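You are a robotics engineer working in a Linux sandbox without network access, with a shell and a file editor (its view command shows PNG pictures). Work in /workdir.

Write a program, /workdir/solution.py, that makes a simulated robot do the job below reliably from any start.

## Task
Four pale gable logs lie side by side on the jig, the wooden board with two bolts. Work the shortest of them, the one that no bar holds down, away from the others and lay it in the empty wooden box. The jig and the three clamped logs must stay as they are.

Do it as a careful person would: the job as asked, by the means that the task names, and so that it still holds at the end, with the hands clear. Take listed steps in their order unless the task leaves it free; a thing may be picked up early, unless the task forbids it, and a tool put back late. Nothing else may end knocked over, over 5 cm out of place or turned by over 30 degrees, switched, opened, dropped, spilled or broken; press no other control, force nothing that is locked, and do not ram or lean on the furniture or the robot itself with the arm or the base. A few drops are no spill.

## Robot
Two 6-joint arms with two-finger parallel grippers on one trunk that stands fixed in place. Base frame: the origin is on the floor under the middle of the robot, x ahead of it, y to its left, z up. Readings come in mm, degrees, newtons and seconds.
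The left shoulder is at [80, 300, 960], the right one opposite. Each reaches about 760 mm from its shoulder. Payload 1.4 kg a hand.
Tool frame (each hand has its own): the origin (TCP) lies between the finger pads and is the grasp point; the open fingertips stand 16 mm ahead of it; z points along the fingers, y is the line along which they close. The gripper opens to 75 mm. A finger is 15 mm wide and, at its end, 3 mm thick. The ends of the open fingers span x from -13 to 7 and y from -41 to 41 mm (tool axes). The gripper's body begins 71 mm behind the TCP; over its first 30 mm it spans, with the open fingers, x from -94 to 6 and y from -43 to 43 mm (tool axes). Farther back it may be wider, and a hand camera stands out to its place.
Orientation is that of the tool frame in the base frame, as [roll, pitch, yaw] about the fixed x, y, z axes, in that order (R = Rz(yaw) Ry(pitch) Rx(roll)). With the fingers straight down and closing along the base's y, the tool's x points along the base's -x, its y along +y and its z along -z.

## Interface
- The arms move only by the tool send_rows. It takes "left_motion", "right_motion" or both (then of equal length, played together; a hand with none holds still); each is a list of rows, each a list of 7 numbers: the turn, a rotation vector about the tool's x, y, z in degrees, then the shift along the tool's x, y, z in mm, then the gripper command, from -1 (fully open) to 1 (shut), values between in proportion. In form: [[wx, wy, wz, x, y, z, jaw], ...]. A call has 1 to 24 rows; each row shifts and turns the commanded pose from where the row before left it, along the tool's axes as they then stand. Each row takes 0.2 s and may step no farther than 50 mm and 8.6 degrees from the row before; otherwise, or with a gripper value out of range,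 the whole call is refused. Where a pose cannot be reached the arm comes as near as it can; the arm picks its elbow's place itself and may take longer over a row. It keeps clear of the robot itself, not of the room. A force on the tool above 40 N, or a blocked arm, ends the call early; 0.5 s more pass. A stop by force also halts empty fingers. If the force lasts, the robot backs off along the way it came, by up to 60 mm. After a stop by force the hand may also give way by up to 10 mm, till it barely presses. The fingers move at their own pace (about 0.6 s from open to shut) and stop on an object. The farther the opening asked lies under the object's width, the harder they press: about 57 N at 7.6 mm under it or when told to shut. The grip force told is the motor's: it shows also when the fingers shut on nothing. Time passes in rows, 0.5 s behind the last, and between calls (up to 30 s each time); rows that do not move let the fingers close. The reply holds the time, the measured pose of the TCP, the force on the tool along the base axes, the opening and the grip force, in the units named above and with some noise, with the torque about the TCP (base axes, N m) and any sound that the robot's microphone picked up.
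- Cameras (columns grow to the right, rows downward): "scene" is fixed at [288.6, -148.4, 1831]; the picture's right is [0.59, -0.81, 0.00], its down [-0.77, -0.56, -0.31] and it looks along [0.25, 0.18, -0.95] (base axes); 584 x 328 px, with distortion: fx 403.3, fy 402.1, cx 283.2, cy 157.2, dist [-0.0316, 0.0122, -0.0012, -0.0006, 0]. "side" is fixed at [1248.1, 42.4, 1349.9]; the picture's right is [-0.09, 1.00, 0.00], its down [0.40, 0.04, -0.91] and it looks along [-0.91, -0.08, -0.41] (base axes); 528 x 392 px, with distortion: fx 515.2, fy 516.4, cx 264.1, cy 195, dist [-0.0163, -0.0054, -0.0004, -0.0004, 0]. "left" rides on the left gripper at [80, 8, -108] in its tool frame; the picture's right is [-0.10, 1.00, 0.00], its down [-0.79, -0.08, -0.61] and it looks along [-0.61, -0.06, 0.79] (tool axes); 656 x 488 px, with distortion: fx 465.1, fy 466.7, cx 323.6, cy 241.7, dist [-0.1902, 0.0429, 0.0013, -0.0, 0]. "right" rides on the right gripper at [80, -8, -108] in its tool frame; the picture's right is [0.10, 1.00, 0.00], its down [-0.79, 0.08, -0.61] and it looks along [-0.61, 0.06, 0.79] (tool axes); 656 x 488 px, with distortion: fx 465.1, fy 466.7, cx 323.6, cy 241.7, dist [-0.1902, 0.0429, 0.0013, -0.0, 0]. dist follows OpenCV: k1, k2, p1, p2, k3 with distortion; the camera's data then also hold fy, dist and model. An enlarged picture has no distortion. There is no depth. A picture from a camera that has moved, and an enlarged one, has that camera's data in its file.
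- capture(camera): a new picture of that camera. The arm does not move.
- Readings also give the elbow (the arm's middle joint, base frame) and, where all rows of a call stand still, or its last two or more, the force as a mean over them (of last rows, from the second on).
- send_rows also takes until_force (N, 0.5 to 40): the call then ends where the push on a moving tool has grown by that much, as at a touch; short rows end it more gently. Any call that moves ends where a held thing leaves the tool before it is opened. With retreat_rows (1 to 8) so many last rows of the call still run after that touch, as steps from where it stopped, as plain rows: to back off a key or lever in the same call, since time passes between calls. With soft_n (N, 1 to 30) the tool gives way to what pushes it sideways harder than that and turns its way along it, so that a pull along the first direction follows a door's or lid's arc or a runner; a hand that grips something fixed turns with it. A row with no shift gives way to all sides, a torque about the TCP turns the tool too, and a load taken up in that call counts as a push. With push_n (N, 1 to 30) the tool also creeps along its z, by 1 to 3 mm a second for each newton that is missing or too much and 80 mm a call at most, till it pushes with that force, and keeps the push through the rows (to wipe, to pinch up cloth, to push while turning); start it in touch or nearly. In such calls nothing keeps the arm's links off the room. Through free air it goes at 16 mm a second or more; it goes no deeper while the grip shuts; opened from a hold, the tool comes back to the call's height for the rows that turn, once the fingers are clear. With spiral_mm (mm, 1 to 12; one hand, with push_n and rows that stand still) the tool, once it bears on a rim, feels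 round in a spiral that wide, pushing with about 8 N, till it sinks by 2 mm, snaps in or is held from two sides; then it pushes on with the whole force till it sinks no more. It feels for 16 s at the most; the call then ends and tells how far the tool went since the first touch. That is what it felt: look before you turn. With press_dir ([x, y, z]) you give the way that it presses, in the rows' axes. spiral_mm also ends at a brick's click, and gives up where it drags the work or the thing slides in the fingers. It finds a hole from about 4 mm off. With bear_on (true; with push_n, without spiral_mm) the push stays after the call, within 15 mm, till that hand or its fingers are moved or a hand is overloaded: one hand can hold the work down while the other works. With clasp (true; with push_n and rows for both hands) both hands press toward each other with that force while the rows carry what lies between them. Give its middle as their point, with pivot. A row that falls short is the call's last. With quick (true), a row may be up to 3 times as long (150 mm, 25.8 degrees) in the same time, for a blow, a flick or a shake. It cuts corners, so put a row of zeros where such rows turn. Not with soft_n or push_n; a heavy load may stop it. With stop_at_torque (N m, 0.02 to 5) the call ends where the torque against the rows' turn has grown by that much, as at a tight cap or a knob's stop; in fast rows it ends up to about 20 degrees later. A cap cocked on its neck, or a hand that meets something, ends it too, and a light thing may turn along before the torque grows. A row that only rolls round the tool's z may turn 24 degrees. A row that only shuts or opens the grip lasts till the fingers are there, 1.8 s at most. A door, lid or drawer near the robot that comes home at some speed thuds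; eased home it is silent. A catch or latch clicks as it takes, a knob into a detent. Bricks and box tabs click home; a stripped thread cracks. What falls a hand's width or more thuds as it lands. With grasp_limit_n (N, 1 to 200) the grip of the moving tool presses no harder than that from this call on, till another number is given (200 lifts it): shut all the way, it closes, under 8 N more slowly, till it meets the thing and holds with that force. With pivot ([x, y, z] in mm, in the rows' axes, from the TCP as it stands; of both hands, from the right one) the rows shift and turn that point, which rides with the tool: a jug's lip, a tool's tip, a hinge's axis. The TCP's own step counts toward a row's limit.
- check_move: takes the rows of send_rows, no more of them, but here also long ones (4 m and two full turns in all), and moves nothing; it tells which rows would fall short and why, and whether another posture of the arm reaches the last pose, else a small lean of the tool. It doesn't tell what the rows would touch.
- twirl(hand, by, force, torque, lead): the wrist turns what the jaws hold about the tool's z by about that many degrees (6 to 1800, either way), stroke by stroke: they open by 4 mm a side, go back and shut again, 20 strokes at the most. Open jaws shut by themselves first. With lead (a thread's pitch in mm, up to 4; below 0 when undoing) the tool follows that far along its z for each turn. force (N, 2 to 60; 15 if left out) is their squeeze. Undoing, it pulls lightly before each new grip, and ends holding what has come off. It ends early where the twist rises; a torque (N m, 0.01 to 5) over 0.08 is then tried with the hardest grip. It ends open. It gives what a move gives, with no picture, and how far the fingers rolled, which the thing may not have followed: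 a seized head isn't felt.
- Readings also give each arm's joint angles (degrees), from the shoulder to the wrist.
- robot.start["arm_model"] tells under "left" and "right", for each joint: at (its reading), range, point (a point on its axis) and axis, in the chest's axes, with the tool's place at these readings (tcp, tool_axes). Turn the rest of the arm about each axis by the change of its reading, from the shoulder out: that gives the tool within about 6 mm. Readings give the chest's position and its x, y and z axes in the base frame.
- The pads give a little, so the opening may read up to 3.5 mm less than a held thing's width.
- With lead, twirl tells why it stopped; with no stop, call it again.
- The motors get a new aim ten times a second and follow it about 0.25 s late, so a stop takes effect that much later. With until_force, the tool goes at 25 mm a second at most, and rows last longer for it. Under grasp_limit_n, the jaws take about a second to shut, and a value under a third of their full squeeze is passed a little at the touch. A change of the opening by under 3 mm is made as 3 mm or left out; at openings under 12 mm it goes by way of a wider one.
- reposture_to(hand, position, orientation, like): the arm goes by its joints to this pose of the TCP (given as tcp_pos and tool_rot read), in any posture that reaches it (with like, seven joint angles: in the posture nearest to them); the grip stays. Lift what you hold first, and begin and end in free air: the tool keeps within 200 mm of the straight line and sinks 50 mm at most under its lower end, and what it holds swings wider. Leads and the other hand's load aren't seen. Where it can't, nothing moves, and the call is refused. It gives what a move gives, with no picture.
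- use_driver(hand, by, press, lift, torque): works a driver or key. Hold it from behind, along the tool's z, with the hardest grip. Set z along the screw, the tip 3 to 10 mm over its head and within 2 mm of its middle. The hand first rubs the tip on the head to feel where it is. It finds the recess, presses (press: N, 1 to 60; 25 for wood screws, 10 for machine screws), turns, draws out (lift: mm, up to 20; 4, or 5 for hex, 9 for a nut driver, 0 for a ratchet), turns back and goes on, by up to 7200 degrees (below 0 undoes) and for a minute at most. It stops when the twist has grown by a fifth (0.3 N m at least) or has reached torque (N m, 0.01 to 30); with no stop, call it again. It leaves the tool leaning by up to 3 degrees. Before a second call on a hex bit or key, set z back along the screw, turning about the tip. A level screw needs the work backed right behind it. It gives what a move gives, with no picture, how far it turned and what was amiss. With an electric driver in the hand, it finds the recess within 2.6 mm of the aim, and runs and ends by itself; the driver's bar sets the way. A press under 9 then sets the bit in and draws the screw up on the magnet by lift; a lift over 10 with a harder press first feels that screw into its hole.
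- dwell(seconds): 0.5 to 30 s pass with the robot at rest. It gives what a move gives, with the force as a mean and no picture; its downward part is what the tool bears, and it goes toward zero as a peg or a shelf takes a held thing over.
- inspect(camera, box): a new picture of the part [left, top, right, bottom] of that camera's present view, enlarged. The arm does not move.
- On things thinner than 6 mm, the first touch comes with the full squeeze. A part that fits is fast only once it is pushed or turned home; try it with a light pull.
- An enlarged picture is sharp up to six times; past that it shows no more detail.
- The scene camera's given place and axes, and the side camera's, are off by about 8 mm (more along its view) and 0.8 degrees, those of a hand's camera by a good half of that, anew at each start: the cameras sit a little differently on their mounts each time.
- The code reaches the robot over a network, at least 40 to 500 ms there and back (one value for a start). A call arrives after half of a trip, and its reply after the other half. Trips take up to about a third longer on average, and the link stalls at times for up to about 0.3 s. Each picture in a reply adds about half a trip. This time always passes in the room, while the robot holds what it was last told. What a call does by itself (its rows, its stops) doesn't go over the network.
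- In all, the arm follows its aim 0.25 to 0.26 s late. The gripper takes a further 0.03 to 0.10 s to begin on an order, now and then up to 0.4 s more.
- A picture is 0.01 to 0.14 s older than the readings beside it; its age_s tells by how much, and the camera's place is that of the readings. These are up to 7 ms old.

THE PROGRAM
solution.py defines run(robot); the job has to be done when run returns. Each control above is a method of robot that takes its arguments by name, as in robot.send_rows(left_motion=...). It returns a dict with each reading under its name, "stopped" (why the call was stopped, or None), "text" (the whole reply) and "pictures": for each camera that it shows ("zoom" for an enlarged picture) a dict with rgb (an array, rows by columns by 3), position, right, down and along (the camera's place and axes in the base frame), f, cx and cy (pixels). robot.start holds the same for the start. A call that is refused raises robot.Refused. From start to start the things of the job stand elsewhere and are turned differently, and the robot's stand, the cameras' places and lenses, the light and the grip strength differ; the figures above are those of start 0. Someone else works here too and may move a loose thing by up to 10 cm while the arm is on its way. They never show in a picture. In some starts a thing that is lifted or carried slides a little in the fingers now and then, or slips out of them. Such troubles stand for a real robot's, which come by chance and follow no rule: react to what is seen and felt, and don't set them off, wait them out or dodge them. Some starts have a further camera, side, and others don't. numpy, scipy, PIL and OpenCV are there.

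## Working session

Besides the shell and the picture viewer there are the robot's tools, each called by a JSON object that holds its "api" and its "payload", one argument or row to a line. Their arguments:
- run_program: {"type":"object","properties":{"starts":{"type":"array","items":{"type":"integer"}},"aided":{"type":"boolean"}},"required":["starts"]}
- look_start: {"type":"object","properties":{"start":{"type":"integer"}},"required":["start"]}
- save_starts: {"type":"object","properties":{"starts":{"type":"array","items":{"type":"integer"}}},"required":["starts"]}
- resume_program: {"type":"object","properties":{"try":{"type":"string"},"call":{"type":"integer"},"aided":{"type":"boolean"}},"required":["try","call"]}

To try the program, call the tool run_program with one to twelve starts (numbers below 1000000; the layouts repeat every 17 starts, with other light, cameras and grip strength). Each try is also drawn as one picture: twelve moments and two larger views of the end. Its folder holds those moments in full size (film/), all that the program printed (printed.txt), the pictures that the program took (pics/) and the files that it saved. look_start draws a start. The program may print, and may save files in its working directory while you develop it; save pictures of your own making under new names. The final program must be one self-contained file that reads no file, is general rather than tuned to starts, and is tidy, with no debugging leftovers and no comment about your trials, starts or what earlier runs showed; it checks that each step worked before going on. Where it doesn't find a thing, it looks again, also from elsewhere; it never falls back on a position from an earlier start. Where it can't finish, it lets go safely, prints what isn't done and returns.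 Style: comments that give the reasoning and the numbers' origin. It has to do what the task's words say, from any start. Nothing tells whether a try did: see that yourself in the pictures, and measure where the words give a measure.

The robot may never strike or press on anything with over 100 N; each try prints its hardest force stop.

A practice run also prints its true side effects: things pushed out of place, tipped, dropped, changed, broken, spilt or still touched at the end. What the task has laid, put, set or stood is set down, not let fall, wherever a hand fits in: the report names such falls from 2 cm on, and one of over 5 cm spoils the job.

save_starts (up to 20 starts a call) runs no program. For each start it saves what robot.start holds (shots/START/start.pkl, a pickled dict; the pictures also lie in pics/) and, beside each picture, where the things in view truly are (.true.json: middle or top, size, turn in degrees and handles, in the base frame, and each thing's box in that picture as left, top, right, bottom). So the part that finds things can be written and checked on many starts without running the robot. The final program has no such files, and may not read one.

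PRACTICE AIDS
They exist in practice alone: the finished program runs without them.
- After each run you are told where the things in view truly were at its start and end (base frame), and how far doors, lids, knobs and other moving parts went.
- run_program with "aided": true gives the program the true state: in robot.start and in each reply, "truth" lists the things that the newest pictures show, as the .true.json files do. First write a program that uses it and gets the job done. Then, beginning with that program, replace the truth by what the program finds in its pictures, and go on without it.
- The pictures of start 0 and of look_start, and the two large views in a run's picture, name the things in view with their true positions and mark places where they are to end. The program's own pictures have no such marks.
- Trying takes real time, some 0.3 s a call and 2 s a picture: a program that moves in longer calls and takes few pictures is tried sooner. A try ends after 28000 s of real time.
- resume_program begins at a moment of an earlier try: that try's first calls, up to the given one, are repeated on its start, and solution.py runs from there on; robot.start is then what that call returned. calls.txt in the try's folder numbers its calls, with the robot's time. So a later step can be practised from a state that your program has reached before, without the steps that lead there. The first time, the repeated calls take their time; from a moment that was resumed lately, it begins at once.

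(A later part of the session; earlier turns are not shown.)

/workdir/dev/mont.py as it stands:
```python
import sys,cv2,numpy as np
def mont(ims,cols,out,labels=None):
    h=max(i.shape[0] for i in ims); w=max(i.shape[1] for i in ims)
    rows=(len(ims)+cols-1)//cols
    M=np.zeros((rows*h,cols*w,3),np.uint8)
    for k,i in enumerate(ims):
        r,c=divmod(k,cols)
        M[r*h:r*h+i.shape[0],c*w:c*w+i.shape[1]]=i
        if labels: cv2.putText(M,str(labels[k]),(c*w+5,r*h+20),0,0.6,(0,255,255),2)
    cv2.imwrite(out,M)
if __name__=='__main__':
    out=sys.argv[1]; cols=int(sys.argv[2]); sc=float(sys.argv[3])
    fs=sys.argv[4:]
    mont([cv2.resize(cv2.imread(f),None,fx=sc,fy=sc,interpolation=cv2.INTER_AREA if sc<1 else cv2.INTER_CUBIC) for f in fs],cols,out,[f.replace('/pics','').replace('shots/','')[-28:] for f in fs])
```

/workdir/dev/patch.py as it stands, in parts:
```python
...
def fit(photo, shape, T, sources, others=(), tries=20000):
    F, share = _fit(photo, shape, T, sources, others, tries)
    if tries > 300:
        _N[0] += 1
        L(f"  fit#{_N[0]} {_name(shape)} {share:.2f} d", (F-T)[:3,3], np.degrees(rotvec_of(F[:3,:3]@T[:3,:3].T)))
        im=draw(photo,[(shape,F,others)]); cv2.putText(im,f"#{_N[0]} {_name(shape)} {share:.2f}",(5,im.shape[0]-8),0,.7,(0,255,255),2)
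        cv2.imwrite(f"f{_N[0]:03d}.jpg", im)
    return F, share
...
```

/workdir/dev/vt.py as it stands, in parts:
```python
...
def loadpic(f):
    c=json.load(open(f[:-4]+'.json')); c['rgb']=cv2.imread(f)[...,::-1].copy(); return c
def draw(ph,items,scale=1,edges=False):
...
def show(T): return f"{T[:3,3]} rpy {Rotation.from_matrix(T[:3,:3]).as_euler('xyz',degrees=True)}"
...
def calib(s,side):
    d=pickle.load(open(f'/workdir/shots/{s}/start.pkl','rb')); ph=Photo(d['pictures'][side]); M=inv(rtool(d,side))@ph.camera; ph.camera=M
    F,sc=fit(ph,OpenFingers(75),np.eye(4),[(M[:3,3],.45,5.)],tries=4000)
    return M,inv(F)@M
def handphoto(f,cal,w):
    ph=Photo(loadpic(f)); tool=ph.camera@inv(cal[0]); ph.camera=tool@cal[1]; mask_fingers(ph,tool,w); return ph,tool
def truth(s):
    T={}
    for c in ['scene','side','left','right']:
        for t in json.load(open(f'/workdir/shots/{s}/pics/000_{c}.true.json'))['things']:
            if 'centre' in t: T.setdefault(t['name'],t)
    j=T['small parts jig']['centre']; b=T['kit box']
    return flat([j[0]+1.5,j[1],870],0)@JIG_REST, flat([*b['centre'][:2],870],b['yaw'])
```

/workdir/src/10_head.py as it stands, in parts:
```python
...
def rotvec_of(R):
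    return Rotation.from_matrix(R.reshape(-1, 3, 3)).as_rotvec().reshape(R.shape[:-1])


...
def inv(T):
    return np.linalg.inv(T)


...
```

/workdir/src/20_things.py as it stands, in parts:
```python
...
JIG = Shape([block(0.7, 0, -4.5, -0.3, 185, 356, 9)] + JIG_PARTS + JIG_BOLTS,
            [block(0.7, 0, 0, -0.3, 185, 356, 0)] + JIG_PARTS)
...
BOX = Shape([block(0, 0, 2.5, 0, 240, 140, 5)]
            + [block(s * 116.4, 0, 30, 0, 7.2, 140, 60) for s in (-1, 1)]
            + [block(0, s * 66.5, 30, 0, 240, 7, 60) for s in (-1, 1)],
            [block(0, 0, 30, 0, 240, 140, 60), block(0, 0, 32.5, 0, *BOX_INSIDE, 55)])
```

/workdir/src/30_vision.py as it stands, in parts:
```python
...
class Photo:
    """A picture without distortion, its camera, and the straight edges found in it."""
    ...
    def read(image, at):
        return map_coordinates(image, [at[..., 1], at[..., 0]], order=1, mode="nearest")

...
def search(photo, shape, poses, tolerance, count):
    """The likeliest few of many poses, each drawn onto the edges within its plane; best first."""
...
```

```bash
cd /workdir && python dev/mont.py dev/m1.png 3 0.7 runs/014_start7/pics/029_left.png runs/014_start7/pics/033_left.png runs/014_start7/pics/036_left.png $(ls runs/014_start7/pics/*zoom.png | tail -1) $(ls runs/014_start3/pics/*zoom.png | tail -1) $(ls runs/014_start1/pics/*zoom.png | tail -1)
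```

```text
[ WARN:0@0.006] global loadsave.cpp:275 findDecoder imread_('runs/014_start7/pics/029_left.png'): can't open/read file: check file path/integrity
Traceback (most recent call last):
  File "/workdir/dev/mont.py", line 14, in <module>
    mont([cv2.resize(cv2.imread(f),None,fx=sc,fy=sc,interpolation=cv2.INTER_AREA if sc<1 else cv2.INTER_CUBIC) for f in fs],cols,out,[f.replace('/pics','').replace('shots/','')[-28:] for f in fs])
          ~~~~~~~~~~^^^^^^^^^^^^^^^^^^^^^^^^^^^^^^^^^^^^^^^^^^^^^^^^^^^^^^^^^^^^^^^^^^^^^^^^^^^^^^^^^^^^^^^^^^
cv2.error: OpenCV(4.12.0) /io/opencv/modules/imgproc/src/resize.cpp:4208: error: (-215:Assertion failed) !ssize.empty() in function 'resize'
```

View /workdir/dev/m1.png

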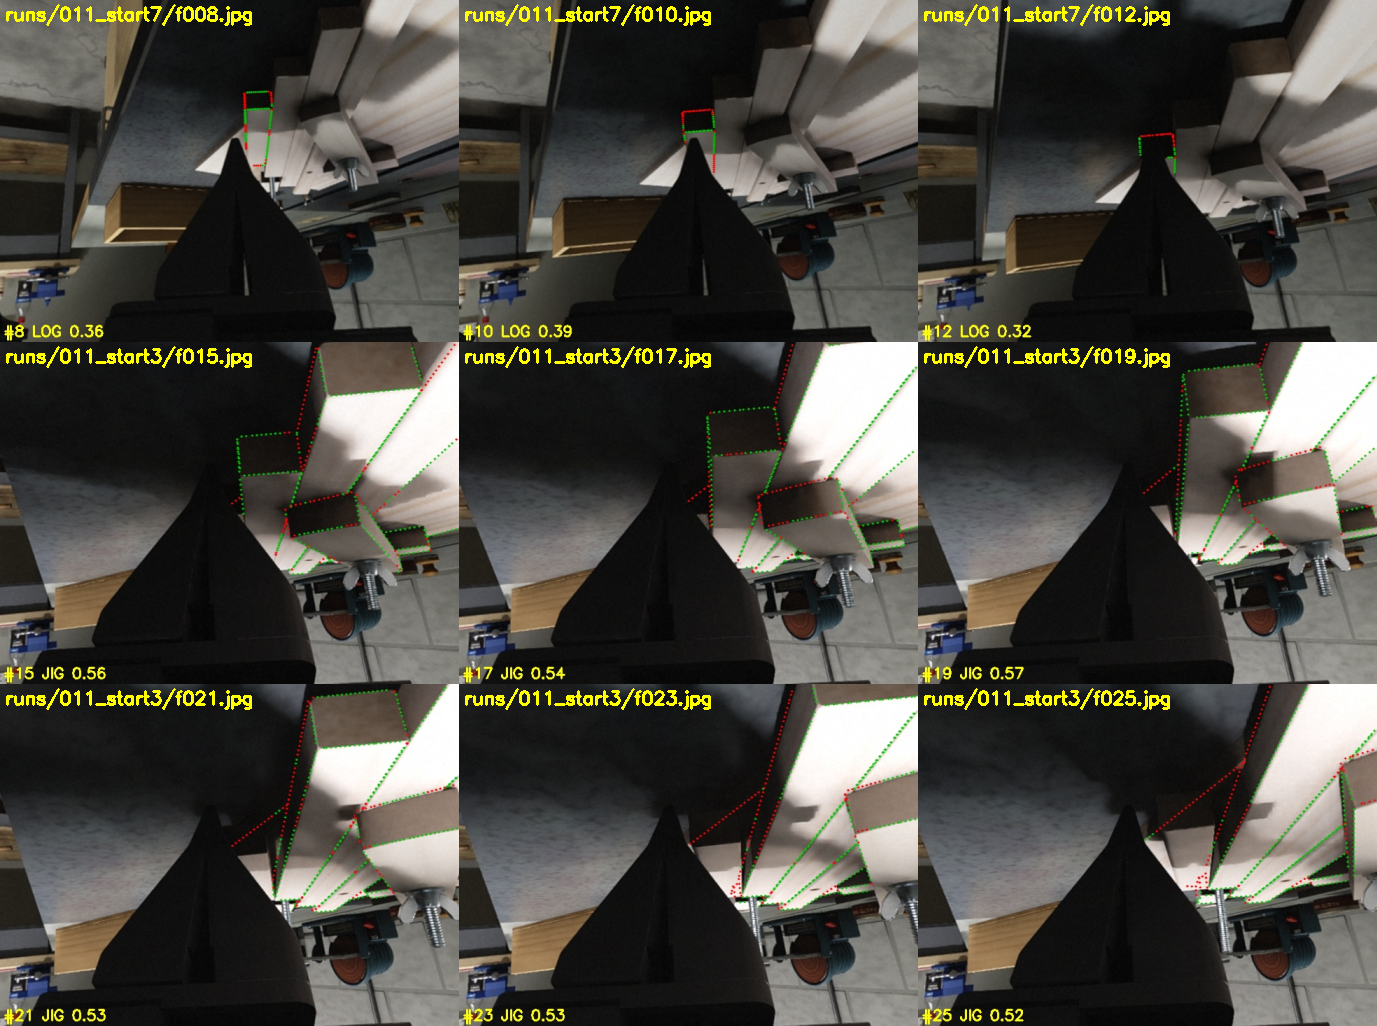

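```bash
cd /workdir && python dev/mont.py dev/m2.png 3 0.7 runs/014_start7/pics/031_left.png runs/014_start7/pics/033_left.png runs/014_start7/pics/036_left.png $(ls runs/014_start7/pics/*zoom.png | tail -1) $(ls runs/014_start3/pics/*zoom.png | tail -1) $(ls runs/014_start1/pics/*zoom.png | tail -1)
```

```text
(no output)
```

View /workdir/dev/m2.png

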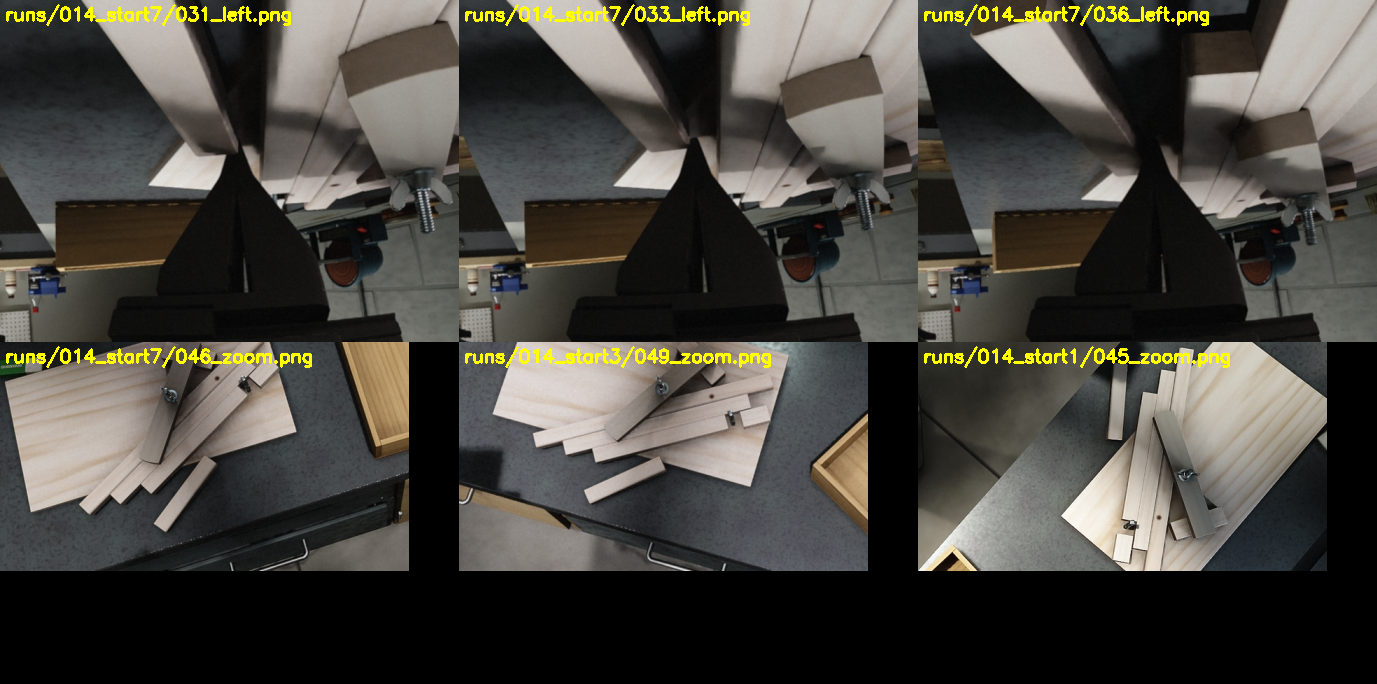

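```bash
cd /workdir && for s in 3 5; do grep -E "log_in|SURVEY" runs/009_start$s/log.txt | sed 's/  */ /g' | cut -c1-110 | head -22; done
```

```text
 log_in#6 scene r=70 score 0.79 LOG [541.3 127.5 886.9] [ 4.1 -2.3 -59.9]
SURVEY jig [624.3 185.9 886.4] [-0. -4.5 -0.2] box [ 566.7 -201.3 870. ] [ 0. 0. 59.4] log [540.7 127.5 886.9]
 log_in#16 scene r=70 score 0.39 LOG [540.4 113.5 886.8] [ -3.5 2.8 126.7]
 log_in#18 scene r=170 score 0.69 LOG [422.7 -40.1 877. ] [-0. -0. 89.3]
SURVEY jig [624.3 185.5 886.4] [-0. -4.5 -0.2] box [ 566.8 -201.4 870. ] [ 0. 0. 59.4] log [422.7 -40.1 877. ]
 log_in#26 scene r=70 score 0.66 LOGe [420. -39.7 879.4] [-0.1 -0. 89.4]
SURVEY jig [624.3 185.4 886.4] [ 0. -4.5 -0.2] box [ 566.8 -201.4 870. ] [ 0. 0. 59.4] log [420. -39.7 879.4] 
 log_in#34 scene r=70 score 0.68 LOGe [419.9 -39.8 879.4] [-0.1 -0. 89.4]
SURVEY jig [624.3 185.4 886.4] [-0. -4.5 -0.2] box [ 566.7 -201.4 870. ] [ 0. 0. 59.4] log [419.9 -39.8 879.4]
 log_in#42 scene r=70 score 0.68 LOGe [419.9 -39.8 879.4] [-0.1 -0. 89.4]
SURVEY jig [624.3 185.5 886.4] [ 0. -4.5 -0.2] box [ 566.8 -201.4 870. ] [ 0. 0. 59.4] log [419.9 -39.8 879.4]
 log_in#50 scene r=70 score 0.68 LOGe [420. -39.8 879.4] [-0.1 -0. 89.4]
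SURVEY jig [624.3 185.4 886.4] [-0. -4.5 -0.2] box [ 566.8 -201.4 870. ] [ 0. 0. 59.4] log [420. -39.8 879.4] 
 log_in#58 scene r=70 score 0.68 LOGe [420. -39.8 879.4] [-0.1 -0. 89.4]
SURVEY jig [624.3 185.4 886.4] [-0. -4.5 -0.2] box [ 566.8 -201.4 870. ] [ 0. 0. 59.4] log [420. -39.8 879.4] 
 log_in#66 scene r=70 score 0.68 LOGe [419.9 -39.8 879.4] [-0.1 -0. 89.4]
SURVEY jig [624.3 185.5 886.4] [ 0. -4.5 -0.2] box [ 566.8 -201.4 870. ] [ 0. 0. 59.4] log [419.9 -39.8 879.4]
 log_in#74 scene r=70 score 0.68 LOGe [419.9 -39.7 879.4] [-0.1 0. 89.4]
SURVEY jig [624.3 185.4 886.4] [ 0. -4.5 -0.2] box [ 566.8 -201.4 870. ] [ 0. 0. 59.4] log [419.9 -39.7 879.4]
 log_in#81 scene r=70 score 0.68 LOGe [419.9 -39.8 879.4] [-0.1 -0. 89.4]
SURVEY jig [624.3 185.5 886.4] [-0. -4.5 -0.2] box [ 566.7 -201.4 870. ] [ 0. 0. 59.4] log [419.9 -39.8 879.4]
 log_in#6 scene r=70 score 0.84 LOG [541.9 156.7 886.8] [ -4. 2.3 120.4]
SURVEY jig [624.1 215. 886.4] [ 0. -4.5 -0.1] box [ 555.1 -150.9 870. ] [ 0. 0. -67.] log [541.4 156.7 886.9] 
 log_in#16 scene r=70 score 0.59 LOG [538.9 110.2 886.7] [ -3.9 2.3 118. ]
 log_in#18 scene r=170 score 0.65 LOG [602.1 -53.7 877. ] [ 0. 0. 113.1]
SURVEY jig [624.2 214.9 886.4] [ 0. -4.5 -0.1] box [ 555.1 -151. 870. ] [ 0. 0. -67.] log [602.1 -53.7 877. ] 
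 log_in#22 scene r=70 score 0.60 LOG [602. -54.2 877. ] [ 0.1 -0. 113. ]
 log_in#24 scene r=170 score 0.60 LOG [601.8 -54. 877. ] [ 0.1 -0. 113. ]
SURVEY jig [624.3 214.9 886.4] [ 0. -4.5 -0.2] box [ 555.1 -151. 870. ] [ 0. 0. -67.] log [601.8 -54. 877. ] [
 log_in#28 scene r=70 score 0.59 LOG [602. -54.3 877. ] [ 0.1 -0. 113. ]
 log_in#30 scene r=170 score 0.59 LOG [601.9 -54.2 877. ] [ 0.1 -0. 113. ]
 log_in#32 scene r=30 score 0.66 LOG [ 815.1 -229.1 877. ] [-0.1 -0. 89.7]
SURVEY jig [624.2 214.8 886.4] [ 0. -4.5 -0.2] box [ 555.1 -151. 870. ] [ 0. 0. -67.] log [ 815.1 -229.1 877. 
 log_in#36 scene r=70 score 0.66 LOG [ 815.1 -229.2 877. ] [-0.1 0. 89.7]
SURVEY jig [624.2 214.9 886.4] [ 0. -4.5 -0.1] box [ 555.1 -151. 870. ] [ 0. 0. -67.] log [ 815.1 -229.2 877. 
 log_in#40 scene r=70 score 0.66 LOG [ 815.1 -229. 877. ] [-0.1 -0. 89.7]
SURVEY jig [624.2 214.9 886.4] [ 0. -4.5 -0.1] box [ 555.1 -151. 870. ] [ 0. 0. -67.] log [ 815.1 -229. 877. ]
 log_in#44 scene r=70 score 0.66 LOG [ 815.1 -229.1 877. ] [-0.1 -0. 89.7]
SURVEY jig [624.2 214.9 886.4] [ 0. -4.5 -0.1] box [ 555.1 -150.9 870. ] [ 0. 0. -67.] log [ 815.1 -229.1 877.
 log_in#48 scene r=70 score 0.66 LOG [ 815.1 -229.1 877. ] [-0.1 0. 89.7]
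SURVEY jig [624.2 214.9 886.4] [ 0. -4.5 -0.1] box [ 555.1 -151. 870. ] [ 0. 0. -67.] log [ 815.1 -229.1 877. 
 log_in#52 scene r=70 score 0.67 LOG [ 815.1 -229.2 877. ] [-0.1 0. 89.7]
SURVEY jig [624.2 214.8 886.4] [ 0. -4.5 -0.1] box [ 555.1 -150.9 870. ] [ 0. 0. -67.] log [ 815.1 -229.2 877.
```

```bash
cd /workdir && python dev/mont.py dev/m2.png 3 0.8 runs/009_start3/f016.jpg runs/009_start3/f018.jpg runs/009_start3/f026.jpg runs/009_start5/f016.jpg runs/009_start5/f018.jpg runs/009_start5/f032.jpg
```

```text
(no output)
```

View /workdir/dev/m2.png

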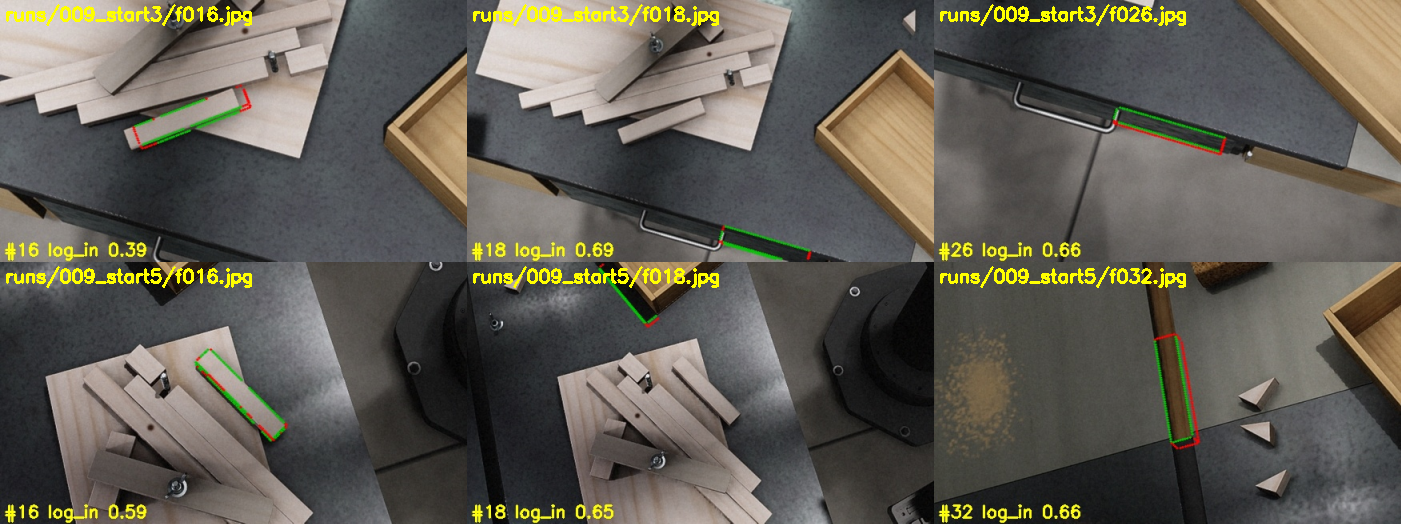

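```bash
cd /workdir && grep -n "" runs/009_start7/log.txt | sed -n '82,112p' | sed 's/  */ /g' | cut -c1-215; cat runs/009_start7/printed.txt | cut -c1-400
```

```text
82: fit#30 LOG 0.52 d [-0.5 0.3 0.5] [ 0.1 -0.3 -0.4]
83: l move to [541.3 225.1 909.3] err [-0.4 -0. -1.7] [0.1 0.1 0.1] q [ 2. 23.8 98.2 19.4 62.8 -41.1] lead [ 0.3 0.7 -0.9 -0.1 0.1 0.3] w 40.0 
84: fit#31 JIG 0.48 d [-0.5 0.4 0.1] [-0.1 0. 0.1]
85: sight True error [ -3.6 -7.7 -11. ] [1.6 3.8 1.3]
86: fit#32 LOG 0.54 d [-0.1 0.5 -0.1] [ 0.2 -0.1 -0.1]
87: l move to [549.3 218.4 897.4] err [ 0.6 1.1 -0.4] [ 0.3 -0.2 -0.1] q [ 2.8 26.1 97.6 17.1 63.5 -40.7] lead [ 0.3 0.6 -0.8 0.1 0.2 0.5] w 40.0 
88: l move to [552.3 215.8 893. ] err [ 1. 0.9 -0.2] [ 0. -0. -0.] q [ 3.1 27.2 96.8 16.7 63.5 -40.3] lead [ 0.4 0.4 -0.4 -0.3 0.2 0.7] w 40.0 
89: l open_to 0 [555.5 216.2 894.6] w 18.4
90: l move to [555.5 216.2 924.6] err [-0.5 -0.5 -5.9] [0.1 0.5 0.1] q [ 3.2 26. 92.4 22.5 63.5 -40.3] lead [ 0.4 -1.1 -0.7 0.9 0.1 0.6] w 18.4 
91:deliver t=24
92: fit#33 LOG 0.62 d [-1.3 0.2 0.2] [-1. 0.6 0.2]
93: l move to [518.3 55.8 916.5] err [-0.2 -0.5 -1. ] [-0.1 -0.3 0.2] q [ 30.8 33.1 79. 32.7 107.4 24.2] lead [ 0.2 0.8 -0.4 0.5 0.2 0.4] w 18.0 
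94: fit#34 LOG 0.54 d [0.4 0.3 0.1] [2.1 2.4 0.4]
95:set_down t=25
96: l move to [517.5 55.9 895.4] err [ 8.4 -1.6 13.6] [-1.2 -2.7 0.6] q [ 30.3 30.7 86.9 21.5 106.9 24.1] lead [-0.1 0.3 0.6 1.3 -0.9 0.1] w 18.0 
97: l move to [517.5 55.9 895.4] err [ 8.3 -1.8 11.4] [-1.1 -2.8 0.3] q [ 30.3 30.8 87.4 20.8 106.7 23.6] lead [ 0.1 1.4 0.4 3. -1. -0. ] w 18.0 
98: l move to [517.5 55.9 895.4] err [ 8.2 -2.6 10.9] [-1.2 -2.8 0.3] q [ 30.3 30.8 87.5 20.6 106.7 23.8] lead [ 0.2 2. 0.2 3.2 -1. 0.3] w 18.0 
99: l move to [517.5 55.9 895.4] err [ 8.8 -3.2 11.4] [-1. -2.4 0.3] q [ 30.3 31.3 86.4 21.7 106.7 23.8] lead [ 0.3 1.5 0.5 2.1 -1. 0.3] w 18.0 
100: l move to [517.5 55.9 895.4] err [ 8.2 -4.7 10.8] [-1.1 -2.5 0.3] q [ 30.5 31.3 86.6 21.4 106.7 24. ] lead [ 0.3 1.5 1.2 2.4 -1. 0.2] w 18.0 
101: l move to [517.5 55.9 885.4] err [ 5.5 -3.9 6.3] [-1. -1.9 0.2] q [ 30.5 32. 88.5 19.4 106.6 24.1] lead [ 0.2 2.2 1.3 3.9 -1.2 -0.1] w 18.0 14
102:!! open_to the left arm was stopped: stopped in row 1 (left hand): the force on the tool passed its limit at 40 N (the readings are from after the stop); the commanded pose is now the measured one
103:!! set_down the left arm was stopped: stopped in row 1 (left hand): the force on the tool passed its limit at 40 N (the readings are from after the stop); the commanded pose is now the measured one
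104:!! deliver the left arm was stopped: stopped in row 1 (left hand): the force on the tool passed its limit at 40 N (the readings are from after the stop); the commanded pose is now the measured one
105:clear_hands t=25
106: l move to [521.1 53. 925.1] err [-2.7 1.7 -8.2] [ 0.8 1.3 -0.1] q [ 30.5 31.3 82.5 28.8 106.2 24.1] lead [-0.1 -1.4 -0.3 -0.4 -0. -0. ] w 36.0 
107: l move to [310. 370. 990.] err [-0.7 -0.4 4.3] [ 0.2 0.7 -0.1] q [-17.9 -3.3 101.2 69.7 86.2 -8.7] lead [-0.6 -1.1 1.2 -1.2 -0.9 -0.5] w 36.0 
108: l open_to 75.0 [309.2 369.8 994.3] w 75.0
109: fit#35 JIG 0.71 d [-0.1 0.1 4.4] [-0.4 0. -0. ]
110: fit#36 BOX 0.66 d [-0. -0. 6.7] [-0.6 -0.3 0. ]
111: fit#37 JIG 0.74 d [-0.6 0.2 6.1] [ 0. -0.1 0. ]
112: log_in#38 scene r=70 score 0.89 LOG [550. 58.2 877. ] [-0. -0. 0.]
Setback: the left arm was stopped: stopped in row 1 (left hand): the force on the tool passed its limit at 40 N (the readings are from after the stop); the commanded pose is now the measured one
Not done: the shortest log is not in the box.
```

```bash
cd /workdir && python dev/mont.py dev/m2.png 2 0.8 runs/009_start7/f032.jpg runs/009_start7/f033.jpg runs/009_start7/f034.jpg runs/009_start7/f038.jpg
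```

```text
(no output)
```

View /workdir/dev/m2.png

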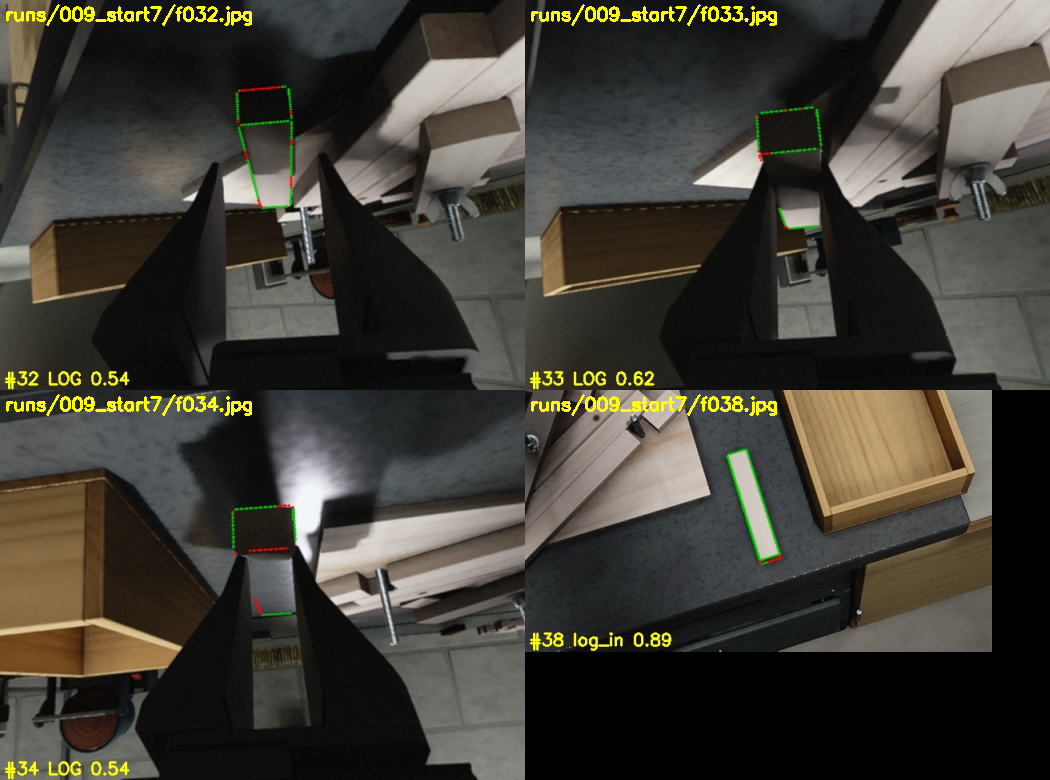

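```bash
cd /workdir && sed -n 60,85p runs/009_start7/calls.txt | tr '\n' ';'; ls runs/009_start7/pics | tr '\n' ' ' | cut -c1-900; cat dev/vt.py | head -40; cat runs/009_start7/pics/$(ls runs/009_start7/pics | grep left.json | head -1)
```

```text
60 98.7 s capture;61 102.2 s send_rows;62 102.4 s capture;63 104.5 s send_rows;64 106.0 s send_rows;65 107.3 s send_rows;66 108.5 s send_rows;67 109.7 s send_rows;68 112.0 s send_rows;69 112.8 s send_rows;70 114.7 s send_rows;71 118.8 s send_rows;72 120.1 s send_rows;73 120.2 s inspect;74 120.7 s inspect;75 121.2 s inspect;76 128.4 s send_rows;77 132.1 s send_rows;78 132.2 s capture;79 134.5 s send_rows;80 134.6 s capture;81 136.5 s send_rows;82 136.6 s capture;83 138.6 s send_rows;84 139.7 s send_rows;85 140.9 s send_rows;000_left.json 000_left.png 000_right.json 000_right.png 000_scene.json 000_scene.png 000_side.json 000_side.png 003_left.json 003_left.png 007_right.json 007_right.png 008_scene.json 008_scene.png 009_zoom.json 009_zoom.png 010_scene.json 010_scene.png 011_zoom.json 011_zoom.png 012_scene.json 012_scene.png 013_zoom.json 013_zoom.png 017_left.json 017_left.png 019_left.json 019_left.png 021_left.json 021_left.png 033_zoom.json 033_zoom.png 034_zoom.json 034_zoom.png 035_zoom.json 035_zoom.png 039_left.json 039_left.png 042_left.json 042_left.png 044_left.json 044_left.png 056_zoom.json 056_zoom.png 057_zoom.json 057_zoom.png 058_zoom.json 058_zoom.png 062_left.json 062_left.png 065_left.json 065_left.png 067_left.json 067_left.png 073_left.json 073_left.png 076_left.json 076_left.png 089_zoom.json 089_zoom.png 090_zoom.json 090_zoom.png 091_zoom.json 091_zoom.png 096_left.json 096_left.p
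import sys,glob,pickle,json,time,os
sys.path.insert(0,'/workdir/dev')
from mont import mont
for f in sorted(glob.glob('/workdir/src/[1-8]*.py')): exec(compile(open(f).read(),f,'exec'))
np.set_printoptions(precision=1,suppress=True,linewidth=200)
def loadpic(f):
    c=json.load(open(f[:-4]+'.json')); c['rgb']=cv2.imread(f)[...,::-1].copy(); return c
def draw(ph,items,scale=1,edges=False):
    im=cv2.resize(np.ascontiguousarray(ph.rgb[...,::-1]),None,fx=scale,fy=scale,interpolation=cv2.INTER_CUBIC)
    if edges:
        for (x,y),t in zip(ph.edge_at,ph.edge_trust): im[int(np.clip((y+.5)*scale,0,im.shape[0]-1)),int(np.clip((x+.5)*scale,0,im.shape[1]-1))]=(255,int(255*t),0)
    for sh,T in items:
        s=ph.samples(sh,T,[i for i in items if i[0] is not sh],400)
        if not len(s[0]): continue
        _,_,miss,_,_=ph.match(s,T[None])
        for (x,y),m in zip(ph.project(apply(T,s[0])),np.linalg.norm(miss[0],axis=1)):
            cv2.circle(im,(int(((x+.5)*scale-.5)*16),int(((y+.5)*scale-.5)*16)),16,(0,200,0) if m<1.5 else (0,0,255),-1,cv2.LINE_AA,4)
    return im
def show(T): return f"{T[:3,3]} rpy {Rotation.from_matrix(T[:3,:3]).as_euler('xyz',degrees=True)}"
def rtool(rep,side): return pose(rep[side+'_tcp_pos'],Rotation.from_euler('xyz',rep[side+'_tool_rot'],degrees=True).as_matrix())
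def calib(s,side):
    d=pickle.load(open(f'/workdir/shots/{s}/start.pkl','rb')); ph=Photo(d['pictures'][side]); M=inv(rtool(d,side))@ph.camera; ph.camera=M
    F,sc=fit(ph,OpenFingers(75),np.eye(4),[(M[:3,3],.45,5.)],tries=4000)
    return M,inv(F)@M
def handphoto(f,cal,w):
    ph=Photo(loadpic(f)); tool=ph.camera@inv(cal[0]); ph.camera=tool@cal[1]; mask_fingers(ph,tool,w); return ph,tool
def truth(s):
    T={}
    for c in ['scene','side','left','right']:
        for t in json.load(open(f'/workdir/shots/{s}/pics/000_{c}.true.json'))['things']:
            if 'centre' in t: T.setdefault(t['name'],t)
    j=T['small parts jig']['centre']; b=T['kit box']
    return flat([j[0]+1.5,j[1],870],0)@JIG_REST, flat([*b['centre'][:2],870],b['yaw'])
{"position": [318.9, 307.4, 992.2], "right": [0.1077, 0.9942, -0.0056], "down": [0.7802, -0.081, 0.6202], "along": [0.6161, -0.0711, -0.7844], "f": 465.1, "cx": 323.6, "cy": 241.7, "fy": 466.7, "dist": [-0.1902, 0.0429, 0.0013, -0.0, 0], "model": "radial", "age_s": 0.036}
```

```bash
cd /workdir && cat > dev/t12.py <<'EOF'
exec(open('/workdir/dev/vt.py').read())
cal=calib(7,'left'); jig,box=truth(7)
ims=[]
for n,w in (('067',40),('073',18.4),('076',18)):
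    ph,tool=handphoto(f'runs/009_start7/pics/{n}_left.png',cal,w)
    for sh,T,o in ((JIG,jig,(BOX,box)),(BOX,box,(JIG,jig))):
        seen,share=fit(ph,sh,T,[(tool[:3,3],3,15)],[o],40000)
        c=T@inv(seen); tt=c@tool
        print(n,sh is JIG,f'{share:.2f}','read',show(tool),'true-read',(tt-tool)[:3,3],np.degrees(rotvec_of(c[:3,:3])))
        if n=='076': ims.append(draw(ph,[(sh,seen)]))
mont(ims,2,'dev/m2.png',['jig','box'])
EOF
python dev/t12.py
```

```text
067 True 0.49 read [544.5 233.6 917.9] rpy [168.4  44.9 122.5] true-read [  1.6   1.6 -10.6] [1.5 3.8 0.8]
067 False 0.76 read [544.5 233.6 917.9] rpy [168.4  44.9 122.5] true-read [  0.5   9.2 -12.5] [0.6 3.7 1.1]
073 True 0.52 read [558.2 224.1 929.5] rpy [168.2  44.8 122.1] true-read [  2.    2.  -12.2] [1.5 3.7 0.9]
073 False 0.77 read [558.2 224.1 929.5] rpy [168.2  44.8 122.1] true-read [ 1.8  6.  -6.1] [2.7 3.7 1.1]
076 True 0.50 read [521.3  63.2 926.8] rpy [-179.1   38.8  179.4] true-read [ 3.6  9.1 -7.4] [3.1 1.9 0.9]
076 False 0.69 read [521.3  63.2 926.8] rpy [-179.1   38.8  179.4] true-read [-5.9 12.8 -4.4] [3.3 2.4 0.1]
```

View /workdir/dev/m2.png

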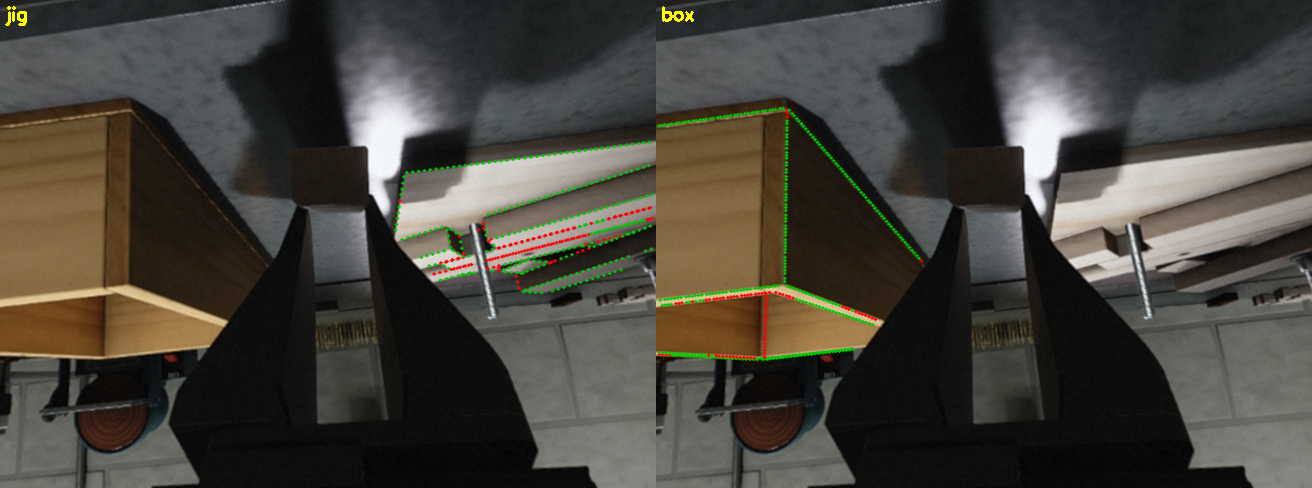

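```bash
cd /workdir && cat > dev/t13.py <<'EOF'
exec(open('/workdir/dev/vt.py').read())
import re
for run in sorted(glob.glob('runs/009_start*')):
    # pair each log_in line with the zoom picture that was current
    zs=sorted(glob.glob(run+'/pics/*_zoom.png')); 
    lines=[l for l in open(run+'/log.txt') if 'log_in#' in l]
    out=[]
    for l in lines[:7]:
        n=int(re.search(r'#(\d+)',l)[1]); im=cv2.imread(f'{run}/f{n:03d}.jpg')
        if im is None: continue
        best=min((z for z in zs if cv2.imread(z).shape==im.shape),key=lambda z:np.abs(cv2.imread(z).astype(int)-im).mean())
        g=(im[...,1].astype(int)-np.maximum(im[...,0],im[...,2])>90)|(im[...,2].astype(int)-np.maximum(im[...,0],im[...,1])>150)
        g[-35:,:220]=0
        hull=np.zeros(g.shape,np.uint8); cv2.fillConvexPoly(hull,cv2.convexHull(np.argwhere(g)[:,::-1].astype(np.int32)),1)
        hull=cv2.erode(hull,np.ones((9,9),np.uint8))>0
        ph=Photo(loadpic(best)); pale=cv2.GaussianBlur(ph.light-ph.warmth.clip(0),(0,0),1)
        if hull.sum()<5: continue
        print(run[9:],l.split()[0],l.split()[4],re.search(r'\[.*?\]',l)[0],'light %.2f warm %.2f | p98 light %.2f | pale-p98 %s'%(np.median(ph.light[hull]),np.median(ph.warmth[hull]),np.percentile(ph.light,98),np.round(np.percentile(pale[hull],[20,50,80])-np.percentile(pale,98),2).tolist()))
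EOF
python dev/t13.py
```

```text
start1 log_in#6 0.88 [549.8 232.8 886.9] light 5.26 warm 0.10 | p98 light 5.54 | pale-p98 [-0.44, -0.32, -0.19]
start1 log_in#16 0.87 [548.5 184.7 886.8] light 5.49 warm 0.08 | p98 light 5.54 | pale-p98 [-0.19, -0.06, 0.0]
start1 log_in#28 0.87 [500.5  58.8 877. ] light 5.59 warm 0.04 | p98 light 5.58 | pale-p98 [0.02, 0.03, 0.04]
start1 log_in#40 0.88 [ 509.7 -148.6  882. ] light 5.60 warm 0.04 | p98 light 5.54 | pale-p98 [0.22, 0.23, 0.24]
start10 log_in#6 0.81 [590.2 172.6 886.9] light 5.02 warm 0.14 | p98 light 5.62 | pale-p98 [-0.79, -0.74, -0.65]
start10 log_in#16 0.76 [595.1 124.5 887.2] light 5.16 warm 0.12 | p98 light 5.62 | pale-p98 [-0.77, -0.58, -0.48]
start10 log_in#28 0.71 [532.6 -25.3 877. ] light 5.41 warm 0.08 | p98 light 5.62 | pale-p98 [-0.37, -0.28, -0.26]
start10 log_in#37 0.78 [527.6  40.9 877. ] light 5.38 warm 0.08 | p98 light 5.62 | pale-p98 [-0.38, -0.32, -0.29]
start10 log_in#46 0.76 [525.2  43.9 877. ] light 5.38 warm 0.08 | p98 light 5.62 | pale-p98 [-0.39, -0.33, -0.3]
start10 log_in#55 0.77 [524.5  42.9 877. ] light 5.38 warm 0.08 | p98 light 5.62 | pale-p98 [-0.39, -0.32, -0.29]
start14 log_in#6 0.83 [589.9 182.9 886.8] light 5.19 warm 0.17 | p98 light 5.47 | pale-p98 [-0.33, -0.28, -0.19]
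start14 log_in#16 0.80 [586.6 177.6 886.6] light 5.20 warm 0.18 | p98 light 5.47 | pale-p98 [-0.32, -0.28, -0.17]
start14 log_in#26 0.80 [586.9 171.  886.6] light 5.21 warm 0.17 | p98 light 5.47 | pale-p98 [-0.32, -0.26, -0.13]
start14 log_in#36 0.79 [585.2 164.2 886.5] light 5.24 warm 0.17 | p98 light 5.47 | pale-p98 [-0.31, -0.23, -0.11]
start14 log_in#46 0.78 [586.6 160.6 886.6] light 5.26 warm 0.17 | p98 light 5.46 | pale-p98 [-0.3, -0.2, -0.09]
start14 log_in#56 0.77 [585.  154.2 886.4] light 5.30 warm 0.17 | p98 light 5.46 | pale-p98 [-0.28, -0.16, -0.06]
start14 log_in#68 0.88 [548.9  22.7 877. ] light 5.54 warm 0.13 | p98 light 5.52 | pale-p98 [0.03, 0.05, 0.07]
start2 log_in#14 0.77 [527.1 116.8 886.7] light 5.10 warm 0.12 | p98 light 5.39 | pale-p98 [-0.39, -0.3, -0.2]
start2 log_in#24 0.80 [526.   75.7 886.6] light 5.28 warm 0.11 | p98 light 5.38 | pale-p98 [-0.23, -0.08, -0.01]
start2 log_in#36 0.78 [478.  -19.4 877. ] light 5.45 warm 0.09 | p98 light 5.43 | pale-p98 [0.02, 0.04, 0.05]
start2 log_in#42 0.80 [520.2 -80.6 877. ] light 5.45 warm 0.09 | p98 light 5.44 | pale-p98 [0.02, 0.04, 0.06]
start2 log_in#58 0.73 [ 544.1 -300.2  882. ] light 5.48 warm 0.09 | p98 light 5.30 | pale-p98 [0.3, 0.31, 0.33]
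start3 log_in#6 0.79 [541.3 127.5 886.9] light 5.16 warm 0.10 | p98 light 5.46 | pale-p98 [-0.5, -0.34, -0.28]
start3 log_in#16 0.39 [540.4 113.5 886.8] light 5.17 warm 0.10 | p98 light 5.44 | pale-p98 [-0.37, -0.32, -0.26]
start3 log_in#18 0.69 [422.7 -40.1 877. ] light 4.05 warm -0.05 | p98 light 5.45 | pale-p98 [-1.42, -1.34, -1.27]
start3 log_in#26 0.66 [420.  -39.7 879.4] light 4.28 warm -0.01 | p98 light 5.23 | pale-p98 [-0.8, -0.71, -0.63]
start3 log_in#34 0.68 [419.9 -39.8 879.4] light 4.28 warm -0.01 | p98 light 5.23 | pale-p98 [-0.81, -0.71, -0.63]
start3 log_in#42 0.68 [419.9 -39.8 879.4] light 4.27 warm -0.01 | p98 light 5.23 | pale-p98 [-0.81, -0.71, -0.62]
start3 log_in#50 0.68 [420.  -39.8 879.4] light 4.28 warm -0.01 | p98 light 5.23 | pale-p98 [-0.8, -0.71, -0.62]
start5 log_in#6 0.84 [541.9 156.7 886.8] light 5.06 warm 0.11 | p98 light 5.32 | pale-p98 [-0.31, -0.28, -0.2]
start5 log_in#16 0.59 [538.9 110.2 886.7] light 5.21 warm 0.10 | p98 light 5.29 | pale-p98 [-0.22, -0.09, -0.01]
start5 log_in#18 0.65 [602.1 -53.7 877. ] light 3.55 warm 0.00 | p98 light 5.28 | pale-p98 [-1.69, -1.66, -1.61]
start5 log_in#22 0.60 [602.  -54.2 877. ] light 3.53 warm 0.00 | p98 light 5.30 | pale-p98 [-1.75, -1.71, -1.66]
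start5 log_in#24 0.60 [601.8 -54.  877. ] light 3.53 warm 0.00 | p98 light 5.27 | pale-p98 [-1.73, -1.67, -1.62]
start5 log_in#28 0.59 [602.  -54.3 877. ] light 3.52 warm 0.00 | p98 light 5.30 | pale-p98 [-1.76, -1.71, -1.66]
start5 log_in#30 0.59 [601.9 -54.2 877. ] light 3.52 warm 0.00 | p98 light 5.27 | pale-p98 [-1.72, -1.68, -1.63]
start7 log_in#6 0.76 [580.8 212.5 886.9] light 5.04 warm 0.12 | p98 light 5.37 | pale-p98 [-0.66, -0.36, -0.28]
start7 log_in#16 0.81 [579.8 207.8 886.7] light 5.05 warm 0.11 | p98 light 5.35 | pale-p98 [-0.41, -0.32, -0.22]
start7 log_in#26 0.75 [568.8 197.6 885.7] light 5.04 warm 0.12 | p98 light 5.35 | pale-p98 [-0.38, -0.34, -0.22]
start7 log_in#38 0.89 [550.   58.2 877. ] light 5.40 warm 0.08 | p98 light 5.37 | pale-p98 [0.03, 0.05, 0.06]
start7 log_in#47 0.88 [541.4  59.8 877. ] light 5.40 warm 0.08 | p98 light 5.37 | pale-p98 [0.03, 0.05, 0.06]
start7 log_in#56 0.89 [535.5  59.3 877. ] light 5.40 warm 0.08 | p98 light 5.37 | pale-p98 [0.03, 0.05, 0.06]
```

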